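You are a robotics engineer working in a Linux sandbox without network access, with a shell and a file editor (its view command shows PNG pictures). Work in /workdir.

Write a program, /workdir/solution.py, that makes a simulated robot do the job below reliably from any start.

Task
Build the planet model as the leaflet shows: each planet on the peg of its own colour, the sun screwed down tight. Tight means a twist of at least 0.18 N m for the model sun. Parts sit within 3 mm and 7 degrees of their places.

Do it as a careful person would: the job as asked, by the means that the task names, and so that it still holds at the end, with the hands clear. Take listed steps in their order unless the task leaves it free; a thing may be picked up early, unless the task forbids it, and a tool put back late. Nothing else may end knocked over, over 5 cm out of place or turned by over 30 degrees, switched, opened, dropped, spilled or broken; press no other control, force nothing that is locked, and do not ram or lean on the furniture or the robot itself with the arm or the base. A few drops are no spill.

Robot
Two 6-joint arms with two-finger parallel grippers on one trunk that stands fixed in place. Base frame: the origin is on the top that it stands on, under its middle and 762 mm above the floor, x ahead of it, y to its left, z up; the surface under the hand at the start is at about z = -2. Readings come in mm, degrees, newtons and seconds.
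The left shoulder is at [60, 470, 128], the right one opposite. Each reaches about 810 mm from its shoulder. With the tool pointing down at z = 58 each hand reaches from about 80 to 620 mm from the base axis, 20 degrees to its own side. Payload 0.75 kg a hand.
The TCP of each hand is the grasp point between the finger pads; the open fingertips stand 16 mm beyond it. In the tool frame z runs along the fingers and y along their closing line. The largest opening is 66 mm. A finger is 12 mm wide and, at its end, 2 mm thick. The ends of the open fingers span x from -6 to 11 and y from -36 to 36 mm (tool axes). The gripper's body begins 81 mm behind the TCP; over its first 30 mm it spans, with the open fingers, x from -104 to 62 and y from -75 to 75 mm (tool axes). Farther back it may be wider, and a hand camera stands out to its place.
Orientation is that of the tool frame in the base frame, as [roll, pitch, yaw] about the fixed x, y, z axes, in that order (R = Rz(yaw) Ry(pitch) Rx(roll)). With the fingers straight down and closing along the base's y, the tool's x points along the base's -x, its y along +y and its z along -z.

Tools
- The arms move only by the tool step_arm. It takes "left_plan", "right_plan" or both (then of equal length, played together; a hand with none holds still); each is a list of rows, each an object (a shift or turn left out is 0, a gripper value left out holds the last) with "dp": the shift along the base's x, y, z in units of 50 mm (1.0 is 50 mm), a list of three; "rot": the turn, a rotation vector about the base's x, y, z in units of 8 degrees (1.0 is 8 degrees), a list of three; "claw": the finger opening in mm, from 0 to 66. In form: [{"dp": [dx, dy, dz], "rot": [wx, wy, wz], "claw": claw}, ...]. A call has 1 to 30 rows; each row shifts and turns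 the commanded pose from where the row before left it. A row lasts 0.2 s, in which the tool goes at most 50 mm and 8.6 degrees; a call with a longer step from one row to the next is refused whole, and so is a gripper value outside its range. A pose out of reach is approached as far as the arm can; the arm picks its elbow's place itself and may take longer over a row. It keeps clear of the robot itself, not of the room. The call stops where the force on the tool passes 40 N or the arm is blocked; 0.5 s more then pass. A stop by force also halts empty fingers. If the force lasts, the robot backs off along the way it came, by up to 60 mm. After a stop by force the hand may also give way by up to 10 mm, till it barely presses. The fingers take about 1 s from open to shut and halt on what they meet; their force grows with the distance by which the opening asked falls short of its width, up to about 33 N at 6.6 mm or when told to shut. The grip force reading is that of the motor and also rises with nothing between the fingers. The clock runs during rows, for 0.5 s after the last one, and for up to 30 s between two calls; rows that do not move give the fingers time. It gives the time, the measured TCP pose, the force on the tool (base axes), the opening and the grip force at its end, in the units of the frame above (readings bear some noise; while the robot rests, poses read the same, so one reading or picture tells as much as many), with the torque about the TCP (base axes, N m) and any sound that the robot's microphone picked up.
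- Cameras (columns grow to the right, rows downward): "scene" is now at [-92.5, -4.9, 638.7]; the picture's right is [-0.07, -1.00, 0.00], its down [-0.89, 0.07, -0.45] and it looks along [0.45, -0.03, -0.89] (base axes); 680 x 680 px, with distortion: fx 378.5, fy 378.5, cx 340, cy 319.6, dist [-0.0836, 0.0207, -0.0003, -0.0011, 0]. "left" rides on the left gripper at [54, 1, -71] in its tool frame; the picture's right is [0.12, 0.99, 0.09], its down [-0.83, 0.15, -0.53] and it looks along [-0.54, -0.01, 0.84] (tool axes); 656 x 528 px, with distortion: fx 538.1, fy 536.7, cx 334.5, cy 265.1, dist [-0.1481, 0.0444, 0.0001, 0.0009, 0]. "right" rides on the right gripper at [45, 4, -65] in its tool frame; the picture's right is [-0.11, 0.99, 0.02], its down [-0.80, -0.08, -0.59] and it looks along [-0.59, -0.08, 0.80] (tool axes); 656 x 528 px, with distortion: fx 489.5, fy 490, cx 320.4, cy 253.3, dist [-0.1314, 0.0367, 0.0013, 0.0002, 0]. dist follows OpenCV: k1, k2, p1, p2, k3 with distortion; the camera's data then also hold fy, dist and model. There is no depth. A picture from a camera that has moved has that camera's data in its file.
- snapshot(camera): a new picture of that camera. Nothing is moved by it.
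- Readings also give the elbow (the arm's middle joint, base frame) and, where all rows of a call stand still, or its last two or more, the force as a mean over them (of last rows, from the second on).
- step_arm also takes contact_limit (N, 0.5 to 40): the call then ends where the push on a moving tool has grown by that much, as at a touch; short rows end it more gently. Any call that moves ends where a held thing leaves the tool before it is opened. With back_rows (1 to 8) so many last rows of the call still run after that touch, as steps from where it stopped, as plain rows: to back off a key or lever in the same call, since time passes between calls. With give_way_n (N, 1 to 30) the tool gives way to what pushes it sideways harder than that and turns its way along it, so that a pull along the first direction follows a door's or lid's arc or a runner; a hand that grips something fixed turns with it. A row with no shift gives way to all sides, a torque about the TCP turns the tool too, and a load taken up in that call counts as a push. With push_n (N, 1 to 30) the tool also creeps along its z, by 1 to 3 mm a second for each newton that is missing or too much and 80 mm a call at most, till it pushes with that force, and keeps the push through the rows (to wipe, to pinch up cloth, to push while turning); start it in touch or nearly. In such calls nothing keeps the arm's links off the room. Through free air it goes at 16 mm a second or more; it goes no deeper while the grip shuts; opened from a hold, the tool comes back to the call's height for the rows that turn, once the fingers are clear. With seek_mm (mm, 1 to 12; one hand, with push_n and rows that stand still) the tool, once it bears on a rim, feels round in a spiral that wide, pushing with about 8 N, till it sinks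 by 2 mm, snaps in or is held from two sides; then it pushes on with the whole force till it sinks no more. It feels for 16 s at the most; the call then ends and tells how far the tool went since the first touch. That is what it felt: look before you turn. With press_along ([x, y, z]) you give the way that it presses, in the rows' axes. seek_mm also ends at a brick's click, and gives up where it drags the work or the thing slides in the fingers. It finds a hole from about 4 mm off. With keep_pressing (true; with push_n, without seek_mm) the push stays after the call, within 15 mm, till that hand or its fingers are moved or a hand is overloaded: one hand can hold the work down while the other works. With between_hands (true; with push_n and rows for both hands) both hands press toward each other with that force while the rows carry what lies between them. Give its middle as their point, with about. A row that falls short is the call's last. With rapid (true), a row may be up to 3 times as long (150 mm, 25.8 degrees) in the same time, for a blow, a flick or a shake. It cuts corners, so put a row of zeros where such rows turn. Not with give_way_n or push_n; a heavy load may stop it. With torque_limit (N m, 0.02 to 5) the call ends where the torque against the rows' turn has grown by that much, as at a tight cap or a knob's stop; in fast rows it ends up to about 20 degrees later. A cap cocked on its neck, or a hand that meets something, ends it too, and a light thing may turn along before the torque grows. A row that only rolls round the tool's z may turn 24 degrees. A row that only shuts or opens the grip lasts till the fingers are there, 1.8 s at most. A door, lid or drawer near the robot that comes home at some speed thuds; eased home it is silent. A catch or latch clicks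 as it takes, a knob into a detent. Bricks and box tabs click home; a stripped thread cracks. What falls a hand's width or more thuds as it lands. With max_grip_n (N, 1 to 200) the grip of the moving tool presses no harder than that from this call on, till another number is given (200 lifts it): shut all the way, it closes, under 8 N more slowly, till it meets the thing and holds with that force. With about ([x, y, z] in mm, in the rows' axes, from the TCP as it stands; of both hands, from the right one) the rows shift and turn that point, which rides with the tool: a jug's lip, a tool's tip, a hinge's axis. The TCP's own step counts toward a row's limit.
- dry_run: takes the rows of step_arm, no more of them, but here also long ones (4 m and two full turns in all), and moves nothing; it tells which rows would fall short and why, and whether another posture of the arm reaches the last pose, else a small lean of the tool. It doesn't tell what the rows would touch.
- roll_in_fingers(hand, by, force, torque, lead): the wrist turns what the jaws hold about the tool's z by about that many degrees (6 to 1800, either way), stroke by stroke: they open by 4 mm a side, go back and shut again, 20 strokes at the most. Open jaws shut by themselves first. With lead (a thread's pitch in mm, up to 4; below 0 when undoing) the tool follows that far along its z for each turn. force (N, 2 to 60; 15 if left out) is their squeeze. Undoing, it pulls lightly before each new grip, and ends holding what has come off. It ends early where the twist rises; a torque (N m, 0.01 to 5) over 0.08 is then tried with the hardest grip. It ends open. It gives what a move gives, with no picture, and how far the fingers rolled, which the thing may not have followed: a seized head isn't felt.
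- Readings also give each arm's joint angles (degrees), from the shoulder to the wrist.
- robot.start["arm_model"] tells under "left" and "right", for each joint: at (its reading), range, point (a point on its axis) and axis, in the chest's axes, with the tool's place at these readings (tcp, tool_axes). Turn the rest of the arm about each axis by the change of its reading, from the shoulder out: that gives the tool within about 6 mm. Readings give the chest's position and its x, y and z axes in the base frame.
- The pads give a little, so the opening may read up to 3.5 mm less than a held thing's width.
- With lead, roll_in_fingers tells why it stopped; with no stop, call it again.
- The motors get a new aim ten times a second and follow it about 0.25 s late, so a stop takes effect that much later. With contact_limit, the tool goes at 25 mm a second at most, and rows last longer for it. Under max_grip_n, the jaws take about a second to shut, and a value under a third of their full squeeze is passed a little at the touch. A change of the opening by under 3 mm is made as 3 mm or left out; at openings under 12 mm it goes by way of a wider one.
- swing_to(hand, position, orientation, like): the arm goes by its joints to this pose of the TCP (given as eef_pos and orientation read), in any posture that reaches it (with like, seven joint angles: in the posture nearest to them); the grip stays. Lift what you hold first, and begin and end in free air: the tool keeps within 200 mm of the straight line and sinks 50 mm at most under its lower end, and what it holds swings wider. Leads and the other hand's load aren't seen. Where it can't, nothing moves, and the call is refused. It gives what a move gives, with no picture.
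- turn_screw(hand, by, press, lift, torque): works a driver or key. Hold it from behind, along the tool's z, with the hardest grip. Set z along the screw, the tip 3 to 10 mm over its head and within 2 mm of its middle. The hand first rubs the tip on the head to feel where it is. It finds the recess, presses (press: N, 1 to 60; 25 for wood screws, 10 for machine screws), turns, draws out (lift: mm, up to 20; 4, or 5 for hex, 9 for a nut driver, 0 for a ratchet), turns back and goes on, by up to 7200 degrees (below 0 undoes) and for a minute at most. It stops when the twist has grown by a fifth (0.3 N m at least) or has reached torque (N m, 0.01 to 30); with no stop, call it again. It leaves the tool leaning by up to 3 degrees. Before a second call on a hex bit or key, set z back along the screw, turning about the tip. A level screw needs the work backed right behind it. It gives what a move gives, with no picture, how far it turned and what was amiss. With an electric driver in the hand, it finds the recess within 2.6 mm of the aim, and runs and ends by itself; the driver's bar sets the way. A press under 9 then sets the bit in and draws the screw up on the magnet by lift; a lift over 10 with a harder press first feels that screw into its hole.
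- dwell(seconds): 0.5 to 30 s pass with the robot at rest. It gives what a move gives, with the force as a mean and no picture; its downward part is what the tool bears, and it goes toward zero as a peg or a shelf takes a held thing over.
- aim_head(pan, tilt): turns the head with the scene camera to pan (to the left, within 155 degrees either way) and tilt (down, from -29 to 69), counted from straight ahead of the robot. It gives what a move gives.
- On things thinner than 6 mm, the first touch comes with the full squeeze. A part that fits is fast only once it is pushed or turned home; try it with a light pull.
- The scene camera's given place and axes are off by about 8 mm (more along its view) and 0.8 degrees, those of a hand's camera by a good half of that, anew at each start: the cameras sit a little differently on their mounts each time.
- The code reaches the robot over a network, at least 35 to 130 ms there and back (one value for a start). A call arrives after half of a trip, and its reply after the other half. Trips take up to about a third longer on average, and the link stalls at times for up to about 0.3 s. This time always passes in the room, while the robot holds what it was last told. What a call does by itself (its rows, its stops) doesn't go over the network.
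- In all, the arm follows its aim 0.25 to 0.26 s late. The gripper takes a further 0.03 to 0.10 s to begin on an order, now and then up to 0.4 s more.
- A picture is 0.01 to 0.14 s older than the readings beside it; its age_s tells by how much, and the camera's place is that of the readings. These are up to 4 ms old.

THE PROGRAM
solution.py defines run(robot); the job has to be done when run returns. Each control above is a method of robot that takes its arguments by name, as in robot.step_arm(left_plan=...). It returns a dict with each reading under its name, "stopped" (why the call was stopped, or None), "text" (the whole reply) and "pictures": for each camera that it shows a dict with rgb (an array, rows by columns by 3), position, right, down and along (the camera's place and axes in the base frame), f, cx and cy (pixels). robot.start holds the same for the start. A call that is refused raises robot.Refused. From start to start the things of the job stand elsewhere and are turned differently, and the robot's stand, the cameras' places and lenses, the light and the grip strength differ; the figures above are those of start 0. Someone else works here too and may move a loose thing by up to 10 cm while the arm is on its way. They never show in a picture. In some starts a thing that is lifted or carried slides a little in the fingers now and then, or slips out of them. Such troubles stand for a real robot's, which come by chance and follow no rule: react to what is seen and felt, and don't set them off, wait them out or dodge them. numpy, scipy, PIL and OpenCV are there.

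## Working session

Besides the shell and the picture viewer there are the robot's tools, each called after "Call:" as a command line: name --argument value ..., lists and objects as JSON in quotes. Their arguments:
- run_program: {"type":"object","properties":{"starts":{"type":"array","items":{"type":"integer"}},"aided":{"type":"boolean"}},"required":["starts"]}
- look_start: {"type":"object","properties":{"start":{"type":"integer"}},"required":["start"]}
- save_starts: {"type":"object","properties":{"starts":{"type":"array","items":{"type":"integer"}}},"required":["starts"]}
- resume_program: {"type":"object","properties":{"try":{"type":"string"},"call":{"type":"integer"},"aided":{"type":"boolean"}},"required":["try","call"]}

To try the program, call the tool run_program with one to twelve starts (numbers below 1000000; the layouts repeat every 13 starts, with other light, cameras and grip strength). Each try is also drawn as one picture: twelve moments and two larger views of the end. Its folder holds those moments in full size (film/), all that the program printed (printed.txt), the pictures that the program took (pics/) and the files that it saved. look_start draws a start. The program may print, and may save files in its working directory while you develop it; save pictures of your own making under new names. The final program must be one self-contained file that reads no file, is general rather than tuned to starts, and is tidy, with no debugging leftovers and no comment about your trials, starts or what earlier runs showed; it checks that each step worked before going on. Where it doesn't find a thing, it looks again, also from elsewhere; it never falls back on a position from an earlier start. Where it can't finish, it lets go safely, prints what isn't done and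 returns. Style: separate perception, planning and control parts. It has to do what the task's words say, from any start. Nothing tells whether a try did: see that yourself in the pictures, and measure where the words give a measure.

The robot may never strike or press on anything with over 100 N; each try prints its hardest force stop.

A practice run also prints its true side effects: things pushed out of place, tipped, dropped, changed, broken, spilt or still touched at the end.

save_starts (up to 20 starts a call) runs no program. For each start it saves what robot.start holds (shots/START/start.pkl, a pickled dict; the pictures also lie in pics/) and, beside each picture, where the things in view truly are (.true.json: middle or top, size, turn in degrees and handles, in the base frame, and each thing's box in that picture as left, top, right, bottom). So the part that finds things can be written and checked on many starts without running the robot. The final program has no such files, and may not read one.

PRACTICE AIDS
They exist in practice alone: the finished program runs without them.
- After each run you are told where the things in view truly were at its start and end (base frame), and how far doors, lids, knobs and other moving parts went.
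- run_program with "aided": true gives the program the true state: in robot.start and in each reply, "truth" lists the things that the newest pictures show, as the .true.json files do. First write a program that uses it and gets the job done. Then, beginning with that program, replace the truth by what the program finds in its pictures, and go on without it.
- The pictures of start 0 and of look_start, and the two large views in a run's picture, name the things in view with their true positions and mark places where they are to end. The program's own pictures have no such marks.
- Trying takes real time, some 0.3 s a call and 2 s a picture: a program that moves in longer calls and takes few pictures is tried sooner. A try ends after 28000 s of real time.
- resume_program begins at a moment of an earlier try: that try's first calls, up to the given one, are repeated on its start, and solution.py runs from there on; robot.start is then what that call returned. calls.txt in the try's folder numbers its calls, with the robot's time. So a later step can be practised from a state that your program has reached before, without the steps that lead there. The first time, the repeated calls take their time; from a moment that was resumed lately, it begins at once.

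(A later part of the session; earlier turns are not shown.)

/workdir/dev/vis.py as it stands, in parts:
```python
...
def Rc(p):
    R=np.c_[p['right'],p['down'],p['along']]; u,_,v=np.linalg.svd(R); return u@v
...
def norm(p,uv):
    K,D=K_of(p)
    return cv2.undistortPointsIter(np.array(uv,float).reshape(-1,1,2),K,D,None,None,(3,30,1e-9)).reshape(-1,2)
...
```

View /tmp/a.png

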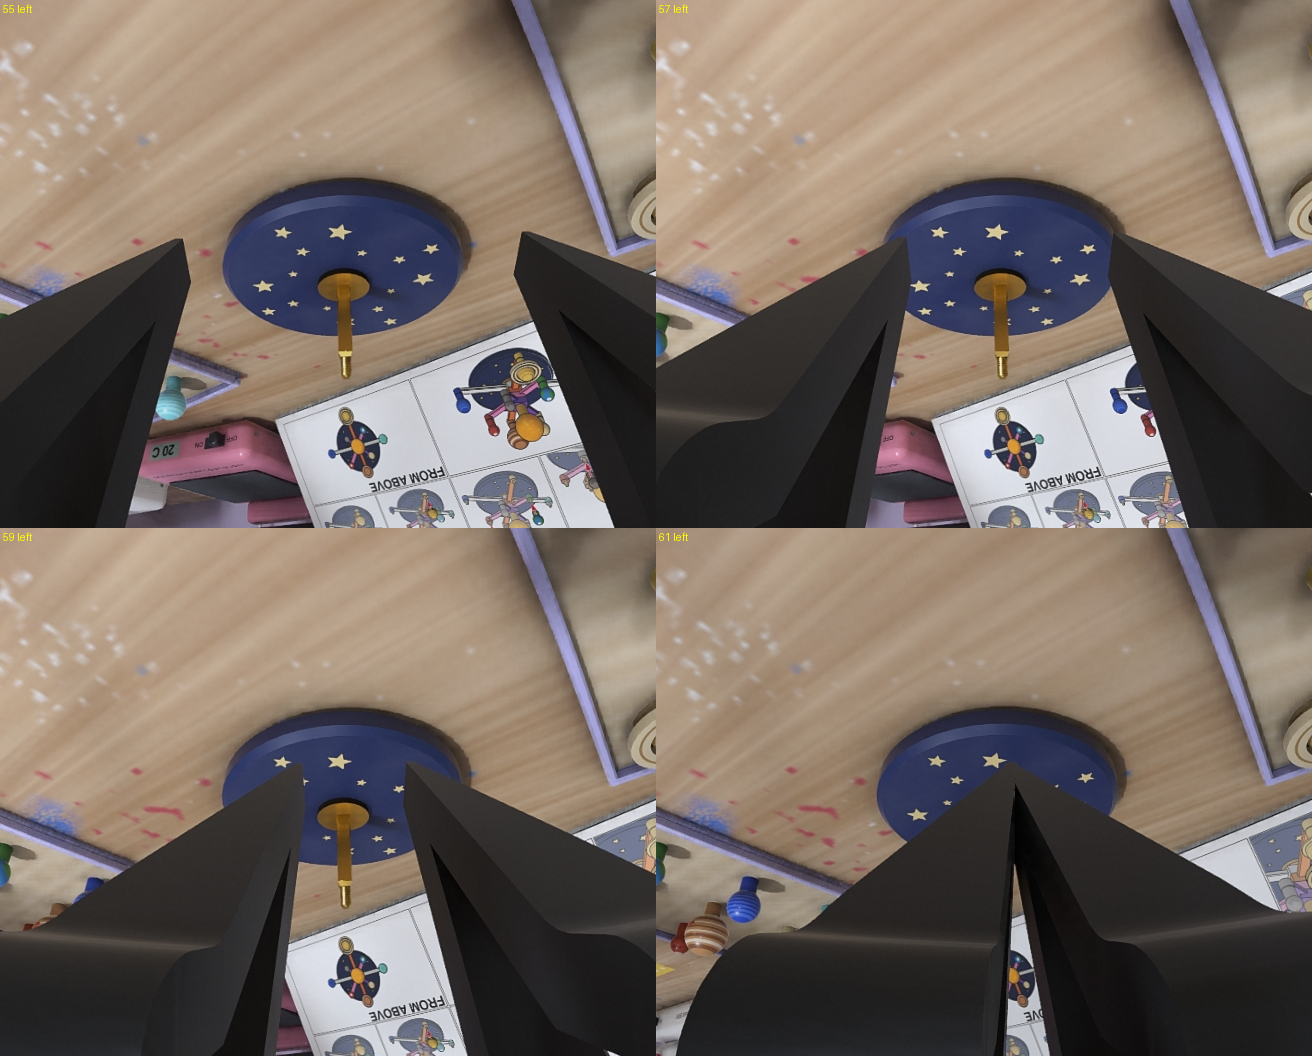

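View /tmp/b.png

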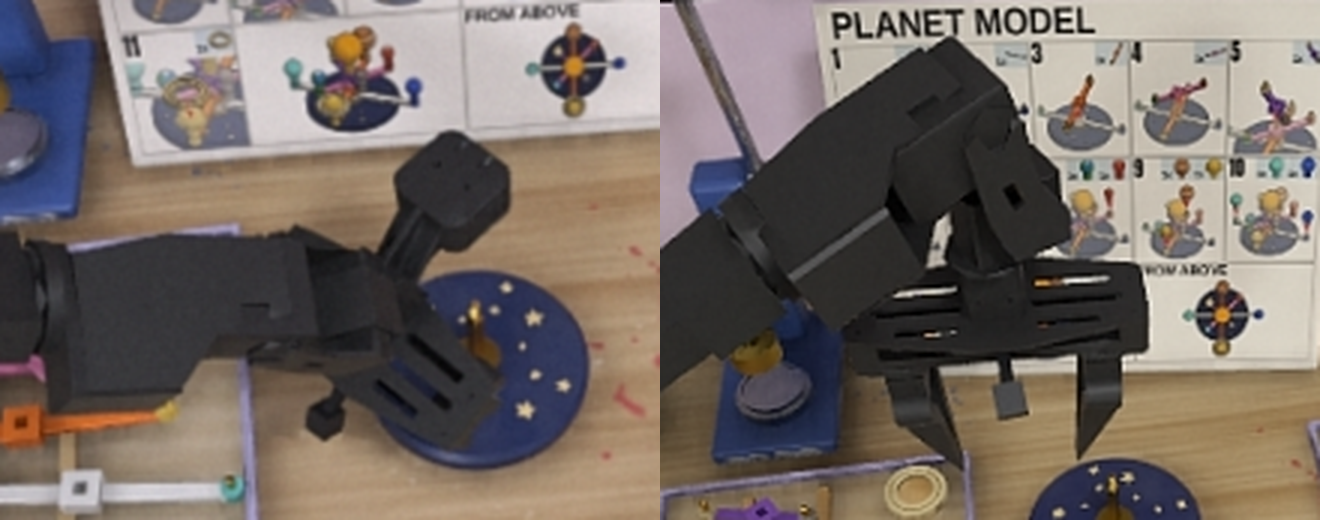

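View /workdir/runs/003_start0/film.png

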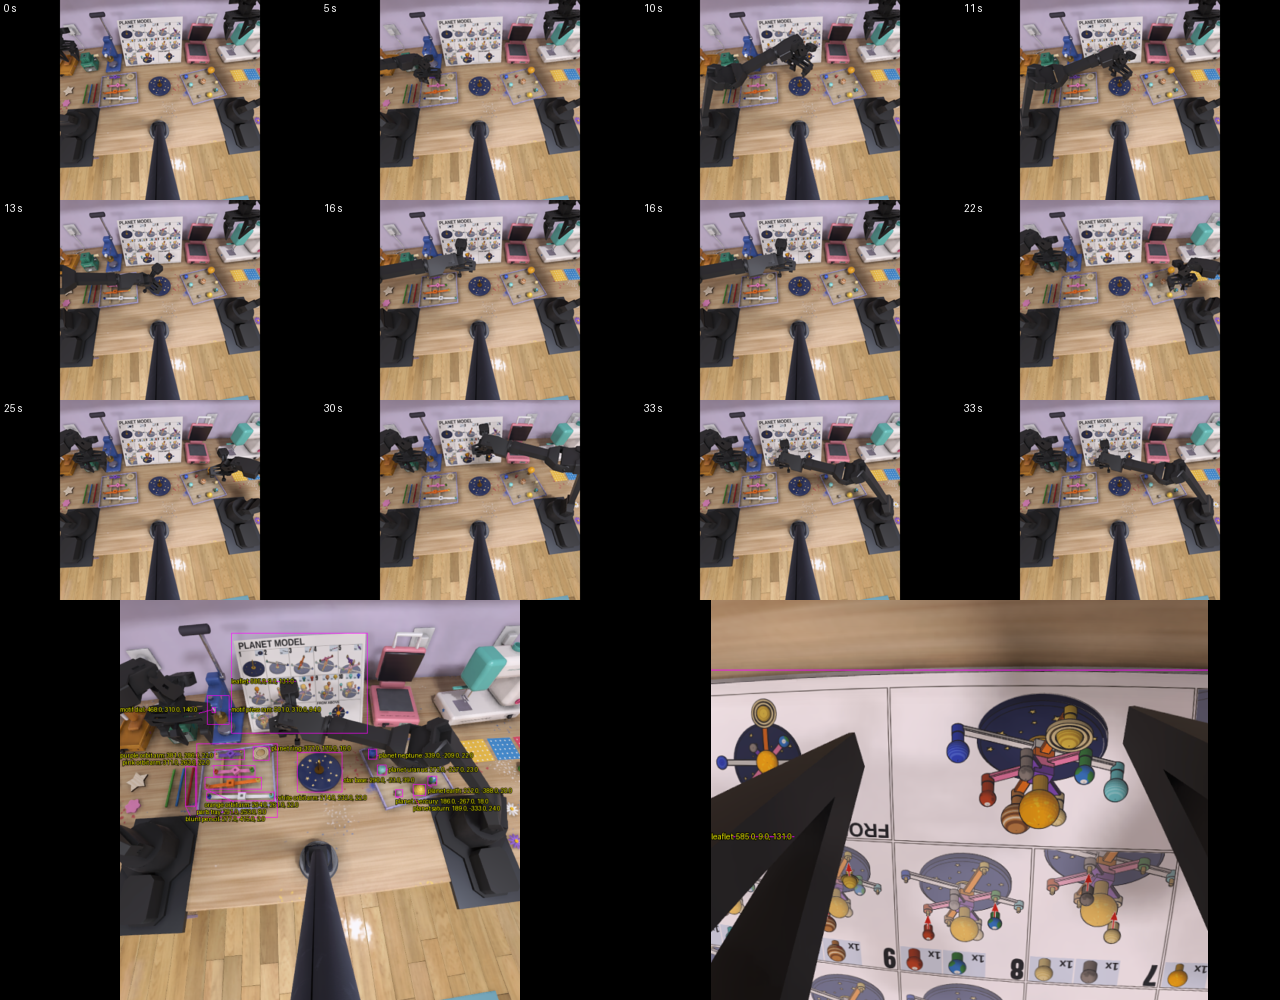

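```bash
mkdir -p /workdir/dev/src && cd /workdir/dev/src && cat > a_head.py <<'E'
"""Builds the planet model: four orbit arms on the post, the sun screwed down, eight planets, the ring.

The file has five parts: geometry, the kit's shapes, perception, planning and control.
Lengths are in mm; poses are 4 x 4 matrices in the robot's base frame unless said otherwise.
"""
import itertools
from dataclasses import dataclass, field

import cv2
import numpy as np
from scipy.optimize import least_squares, linear_sum_assignment
from scipy.spatial.transform import Rotation


# ======================================================================================
# Geometry and kinematics
# ======================================================================================

UP = np.array([0.0, 0.0, 1.0])


def rot_x(a):
    c, s = np.cos(a), np.sin(a)
    return np.array([[1, 0, 0], [0, c, -s], [0, s, c]])


def rot_y(a):
    c, s = np.cos(a), np.sin(a)
    return np.array([[c, 0, s], [0, 1, 0], [-s, 0, c]])


def rot_z(a):
    c, s = np.cos(a), np.sin(a)
    return np.array([[c, -s, 0], [s, c, 0], [0, 0, 1]])


def rot_of(vector):
    return cv2.Rodrigues(np.array(vector, float))[0]


def vector_of(rot):
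    return Rotation.from_matrix(rot).as_rotvec()


def unit(v):
    v = np.asarray(v, float)
    return v / np.maximum(np.linalg.norm(v, axis=-1, keepdims=True), 1e-12)


def wrap(angle, period=2 * np.pi):
    return (angle + period / 2) % period - period / 2


def pose(position=(0, 0, 0), rot=None):
    result = np.eye(4)
    result[:3, 3] = position
    if rot is not None:
        result[:3, :3] = rot
    return result


def inverse(T):
    return pose(-T[:3, :3].T @ T[:3, 3], T[:3, :3].T)


def carry(T, points):
    return np.asarray(points, float) @ T[:3, :3].T + T[:3, 3]


def shifted(T, shift):
    return pose(T[:3, 3] + shift, T[:3, :3])


def raised(T, height):
    return shifted(T, UP * height)


def nudged(T, twist):
    """T shifted by twist[:3] and turned about its own origin by twist[3:], both in the outer axes."""
    return pose(T[:3, 3] + twist[:3], rot_of(twist[3:]) @ T[:3, :3])


def twist_between(A, B):
    return np.r_[B[:3, 3] - A[:3, 3], vector_of(B[:3, :3] @ A[:3, :3].T)]


def yaw_of(T):
    return np.arctan2(T[1, 0] - T[0, 1], T[0, 0] + T[1, 1])


def tilt_of(T):
    """The angle in degrees between the z axis of T and the vertical."""
    return np.degrees(np.arccos(np.clip(T[2, 2], -1, 1)))


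def levelled(T):
    return pose(T[:3, 3], rot_z(yaw_of(T)))


def turn_onto(a, b):
    """The shortest turn that takes the unit vector a to the unit vector b."""
    axis = np.cross(a, b)
    return rot_of(unit(axis) * np.arctan2(np.linalg.norm(axis), a @ b))


def tool_rot(heading, pitch=0.0, roll=0.0):
    """Fingers down, the camera behind them looking along heading; pitch swings the tips ahead (degrees)."""
    heading, pitch, roll = np.radians([heading, pitch, roll])
    return rot_z(heading) @ rot_y(-pitch) @ rot_x(roll) @ np.diag([-1.0, 1.0, -1.0])


class Chain:
    """The six joints of one arm. Angles are in radians."""

    UPPER_ARM = np.array([59.55, 0.0, 300.0])
    FOREARM = 300.0
    HAND = 199.8
    FLANGE = np.array([[0.0, 0.0, 1.0], [0.0, 1.0, 0.0], [-1.0, 0.0, 0.0]])

    def __init__(self, description, chest):
        self.shoulder = np.round(np.asarray(chest, float) + description['point'][1])
        self.sense = np.sign(description['axis'][0][2])
        self.limits = np.radians(np.delete(description['range'], 2, axis=0))

    def links(self, q):
        """The tool's pose, the joints' axes and a point on each axis."""
        waist = rot_z(self.sense * q[0])
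        upper = waist @ rot_y(q[1])
        fore = upper @ rot_y(q[2] - np.pi / 2)
        hand = fore @ rot_x(self.sense * q[3]) @ rot_y(q[4])
        elbow = self.shoulder + upper @ self.UPPER_ARM
        wrist = elbow + fore[:, 0] * self.FOREARM
        tool = pose(wrist + hand[:, 0] * self.HAND, hand @ rot_x(self.sense * q[5]) @ self.FLANGE)
        axes = [self.sense * UP, waist[:, 1], waist[:, 1], self.sense * fore[:, 0], hand[:, 1],
                self.sense * hand[:, 0]]
        return tool, np.array(axes), np.array([self.shoulder, self.shoulder, elbow, wrist, wrist, wrist])

    def forward(self, q):
        return self.links(q)[0]

    def jacobian(self, q, point):
        _, axes, points = self.links(q)
        return np.vstack([np.cross(axes, point - points).T, axes.T])

    def backward(self, tool, spare=3.0):
        """The joint angles for a tool pose, or None where it is out of reach or near a joint's end."""
        to_wrist = tool[:3, 3] - tool[:3, 2] * self.HAND - self.shoulder
        upper, span = np.linalg.norm(self.UPPER_ARM), np.linalg.norm(to_wrist)
        if not 120 < span < upper + self.FOREARM - spare:
            return None
        crook = np.arctan2(self.UPPER_ARM[0], self.UPPER_ARM[2])
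        azimuth = np.arctan2(to_wrist[1], to_wrist[0])
        at_shoulder = np.arccos((upper ** 2 + span ** 2 - self.FOREARM ** 2) / (2 * upper * span))
        at_elbow = np.arccos((upper ** 2 + self.FOREARM ** 2 - span ** 2) / (2 * upper * self.FOREARM))
        q1 = np.arccos(to_wrist[2] / span) - at_shoulder - crook
        q2 = np.pi - at_elbow + crook
        W = (rot_z(azimuth) @ rot_y(q1 + q2 - np.pi / 2)).T @ tool[:3, :3] @ self.FLANGE.T
        q = np.array([self.sense * azimuth, q1, q2, self.sense * np.arctan2(W[1, 0], -W[2, 0]),
                      np.arccos(np.clip(W[0, 0], -1, 1)), self.sense * np.arctan2(W[0, 1], W[0, 2])])
        margin = np.radians(spare)
        inside = np.all((q > self.limits[:, 0] + margin) & (q < self.limits[:, 1] - margin))
        return q if inside and q[4] > np.radians(8) else None

    def gravity(self, q):
        """The torque (N m) that the arm's own weight roughly puts on each joint."""
        tool, axes, points = self.links(q)
        masses = ((0.8, 0.3 * points[1] + 0.7 * points[2], 2), (0.75, (points[2] + points[3]) / 2, 3),
                  (0.9, tool[:3, 3] - 110 * tool[:3, 2], 6))
        torque = np.zeros(6)
        for mass, centre, count in masses:
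            lever = (centre - points[:count]) * mass * 9.81e-3
            torque[:count] += lever[:, 0] * axes[:count, 1] - lever[:, 1] * axes[:count, 0]
        return torque


E
cd /workdir && python3 - <<'E'
exec(open('/workdir/dev/src/a_head.py').read())
import pickle
np.set_printoptions(precision=2,suppress=True,linewidth=200)
V=pickle.load(open('/tmp/V.pkl','rb'))
E=[]
for v in V:
    h=v['h']; c=Chain(v['am'],v['rd']['chest position']); r=v['rd']
    T=pose(r[h+'_eef_pos'],Rotation.from_euler('xyz',r[h+'_orientation'],degrees=True).as_matrix())
    q=c.backward(T,-1)
    E.append(np.degrees(q)-np.delete(r[h+'_joint angles'],2))
print(np.mean(E,0),np.std(E,0),np.abs(E).max(0))
# finger corners
import sys; sys.path.insert(0,'dev')
from vis import norm,Rc
v=[v for v in V if v['s']==5 and v['i']==55][0]; r=v['rd']
Rt=Rotation.from_euler('xyz',r['left_orientation'],degrees=True).as_matrix()
xR=rot_of(np.radians([-0.16,-0.31,-0.3]))@Rt.T@Rc(v['cam']); xt=np.array([53.84+1.74,-9.13+3.33,-67.37-3.8])
def bp(uv,y):
    n=norm(v['cam'],uv); d=np.c_[n,np.ones(len(n))]@xR.T
    return xt+d*((y-xt[1])/d[:,1])[:,None]
print(bp([(182,239),(190,281),(126,527),(154,321)],-33)); print(bp([(522,232),(514,274),(617,527),(560,310)],33))
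print(bp([(250,238),(255,281),(209,527),(119,415)],-20)); print(bp([(457,234),(452,276),(532,527)],20))
print(bp([(302,237),(305,281),(278,527),(219,418)],-10)); print(bp([(406,235),(403,277),(464,527),(560,402)],10))
# outer edges: intersect planes from two openings
def plane(a,b,sh):
    n=norm(v['cam'],[a,b]); d=np.c_[n,np.ones(2)]@xR.T; N=unit(np.cross(d[0],d[1])); return N,N@(xt-[0,sh,0])
for P in ([plane((175,239),(0,323),-33),plane((244,238),(0,368),-20),plane((295,236),(45,403),-10),plane((350,234),(143,405),0)],[plane((528,231),(655,293),33),plane((463,233),(655,337),20),plane((412,234),(655,388),10),plane((361,233),(612,382),0)]):
    for z in (16,0,-20,-35):
        A=np.array([p[0][:2] for p in P]); b=np.array([p[1]-p[0][2]*z for p in P]); print(z,np.linalg.lstsq(A,b,rcond=None)[0])
E
```

```text
<string>:153: RuntimeWarning: invalid value encountered in arccos
<string>:154: RuntimeWarning: invalid value encountered in arccos
AttributeError: 'NoneType' object has no attribute 'degrees'

The above exception was the direct cause of the following exception:

Traceback (most recent call last):
  File "<stdin>", line 10, in <module>
TypeError: loop of ufunc does not support argument 0 of type NoneType which has no callable degrees method
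```

```bash
cd /workdir && cat > /tmp/f.py <<'E'
exec(open('/workdir/dev/src/a_head.py').read())
import pickle
np.set_printoptions(precision=2,suppress=True,linewidth=200)
V=pickle.load(open('/tmp/V.pkl','rb'))
E=[]
for v in V:
    h=v['h']; c=Chain(v['am'],v['rd']['chest position']); r=v['rd']
    T=pose(r[h+'_eef_pos'],Rotation.from_euler('xyz',r[h+'_orientation'],degrees=True).as_matrix())
    q=c.backward(T,0)
    if q is not None: E.append(np.degrees(q)-np.delete(r[h+'_joint angles'],2))
print(np.mean(E,0),np.std(E,0),np.abs(E).max(0))
import sys; sys.path.insert(0,'dev')
from vis import norm,Rc
v=[v for v in V if v['s']==5 and v['i']==55][0]; r=v['rd']
Rt=Rotation.from_euler('xyz',r['left_orientation'],degrees=True).as_matrix()
xR=rot_of(np.radians([-0.16,-0.31,-0.3]))@Rt.T@Rc(v['cam']); xt=np.array([53.84+1.74,-9.13+3.33,-67.37-3.8])
def bp(uv,y):
    n=norm(v['cam'],uv); d=np.c_[n,np.ones(len(n))]@xR.T
    return xt+d*((y-xt[1])/d[:,1])[:,None]
print(bp([(182,239),(190,281),(126,527),(154,321)],-33)); print(bp([(522,232),(514,274),(617,527),(560,310)],33))
print(bp([(250,238),(255,281),(209,527),(119,415)],-20)); print(bp([(457,234),(452,276),(532,527)],20))
print(bp([(406,235),(403,277),(464,527),(560,402)],10))
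def plane(a,b,sh):
    n=norm(v['cam'],[a,b]); d=np.c_[n,np.ones(2)]@xR.T; N=unit(np.cross(d[0],d[1])); return N,N@(xt-[0,sh,0])
for P in ([plane((175,239),(0,323),-33),plane((244,238),(0,368),-20),plane((295,236),(45,403),-10),plane((350,234),(143,405),0)],[plane((528,231),(655,293),33),plane((463,233),(655,337),20),plane((412,234),(655,388),10),plane((361,233),(612,382),0)]):
    for z,x in ((16,6),(0,10),(-20,15),(-35,19)):
        print(z,x,[round((p[1]-p[0][2]*z-p[0][0]*x)/p[0][1],1) for p in P])
E
python3 /tmp/f.py | sed 's/np.float64//g'
```

```text
[ 0.   -0.01  0.   -0.03 -0.01  0.07] [0.03 0.08 0.13 0.05 0.08 0.07] [0.09 0.5  0.93 0.19 0.46 0.25]
[[  9.09 -33.    16.2 ]
 [ -0.52 -33.    16.22]
 [ -6.88 -33.   -33.19]
 [  6.56 -33.    -6.15]]
[[  8.07  33.    16.79]
 [ -1.83  33.    16.91]
 [-10.44  33.   -34.86]
 [  4.41  33.    -4.2 ]]
[[  8.74 -20.    16.34]
 [ -1.11 -20.    16.4 ]
 [  0.74 -20.   -37.77]
 [ 29.53 -20.   -47.04]]
[[  7.8   20.    17.19]
 [ -2.04  20.    17.31]
 [ -7.78  20.   -34.96]]
[[  7.7   10.    17.54]
 [ -2.42  10.    18.14]
 [ -3.8   10.   -36.44]
 [ 29.19  10.   -47.09]]
16 6 [(-8.6), (-6.8), (-5.8), (-4.4)]
0 10 [(-13.4), (-12.7), (-11.4), (-10.4)]
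-20 15 [(-19.5), (-20.1), (-18.5), (-17.8)]
-35 19 [(-23.6), (-25.2), (-23.3), (-23.1)]
16 6 [(6.2), (5.3), (4.7), (5.8)]
0 10 [(8.2), (8.4), (8.2), (11.0)]
-20 15 [(10.7), (12.3), (12.6), (17.6)]
-35 19 [(12.0), (14.7), (15.5), (22.1)]
```

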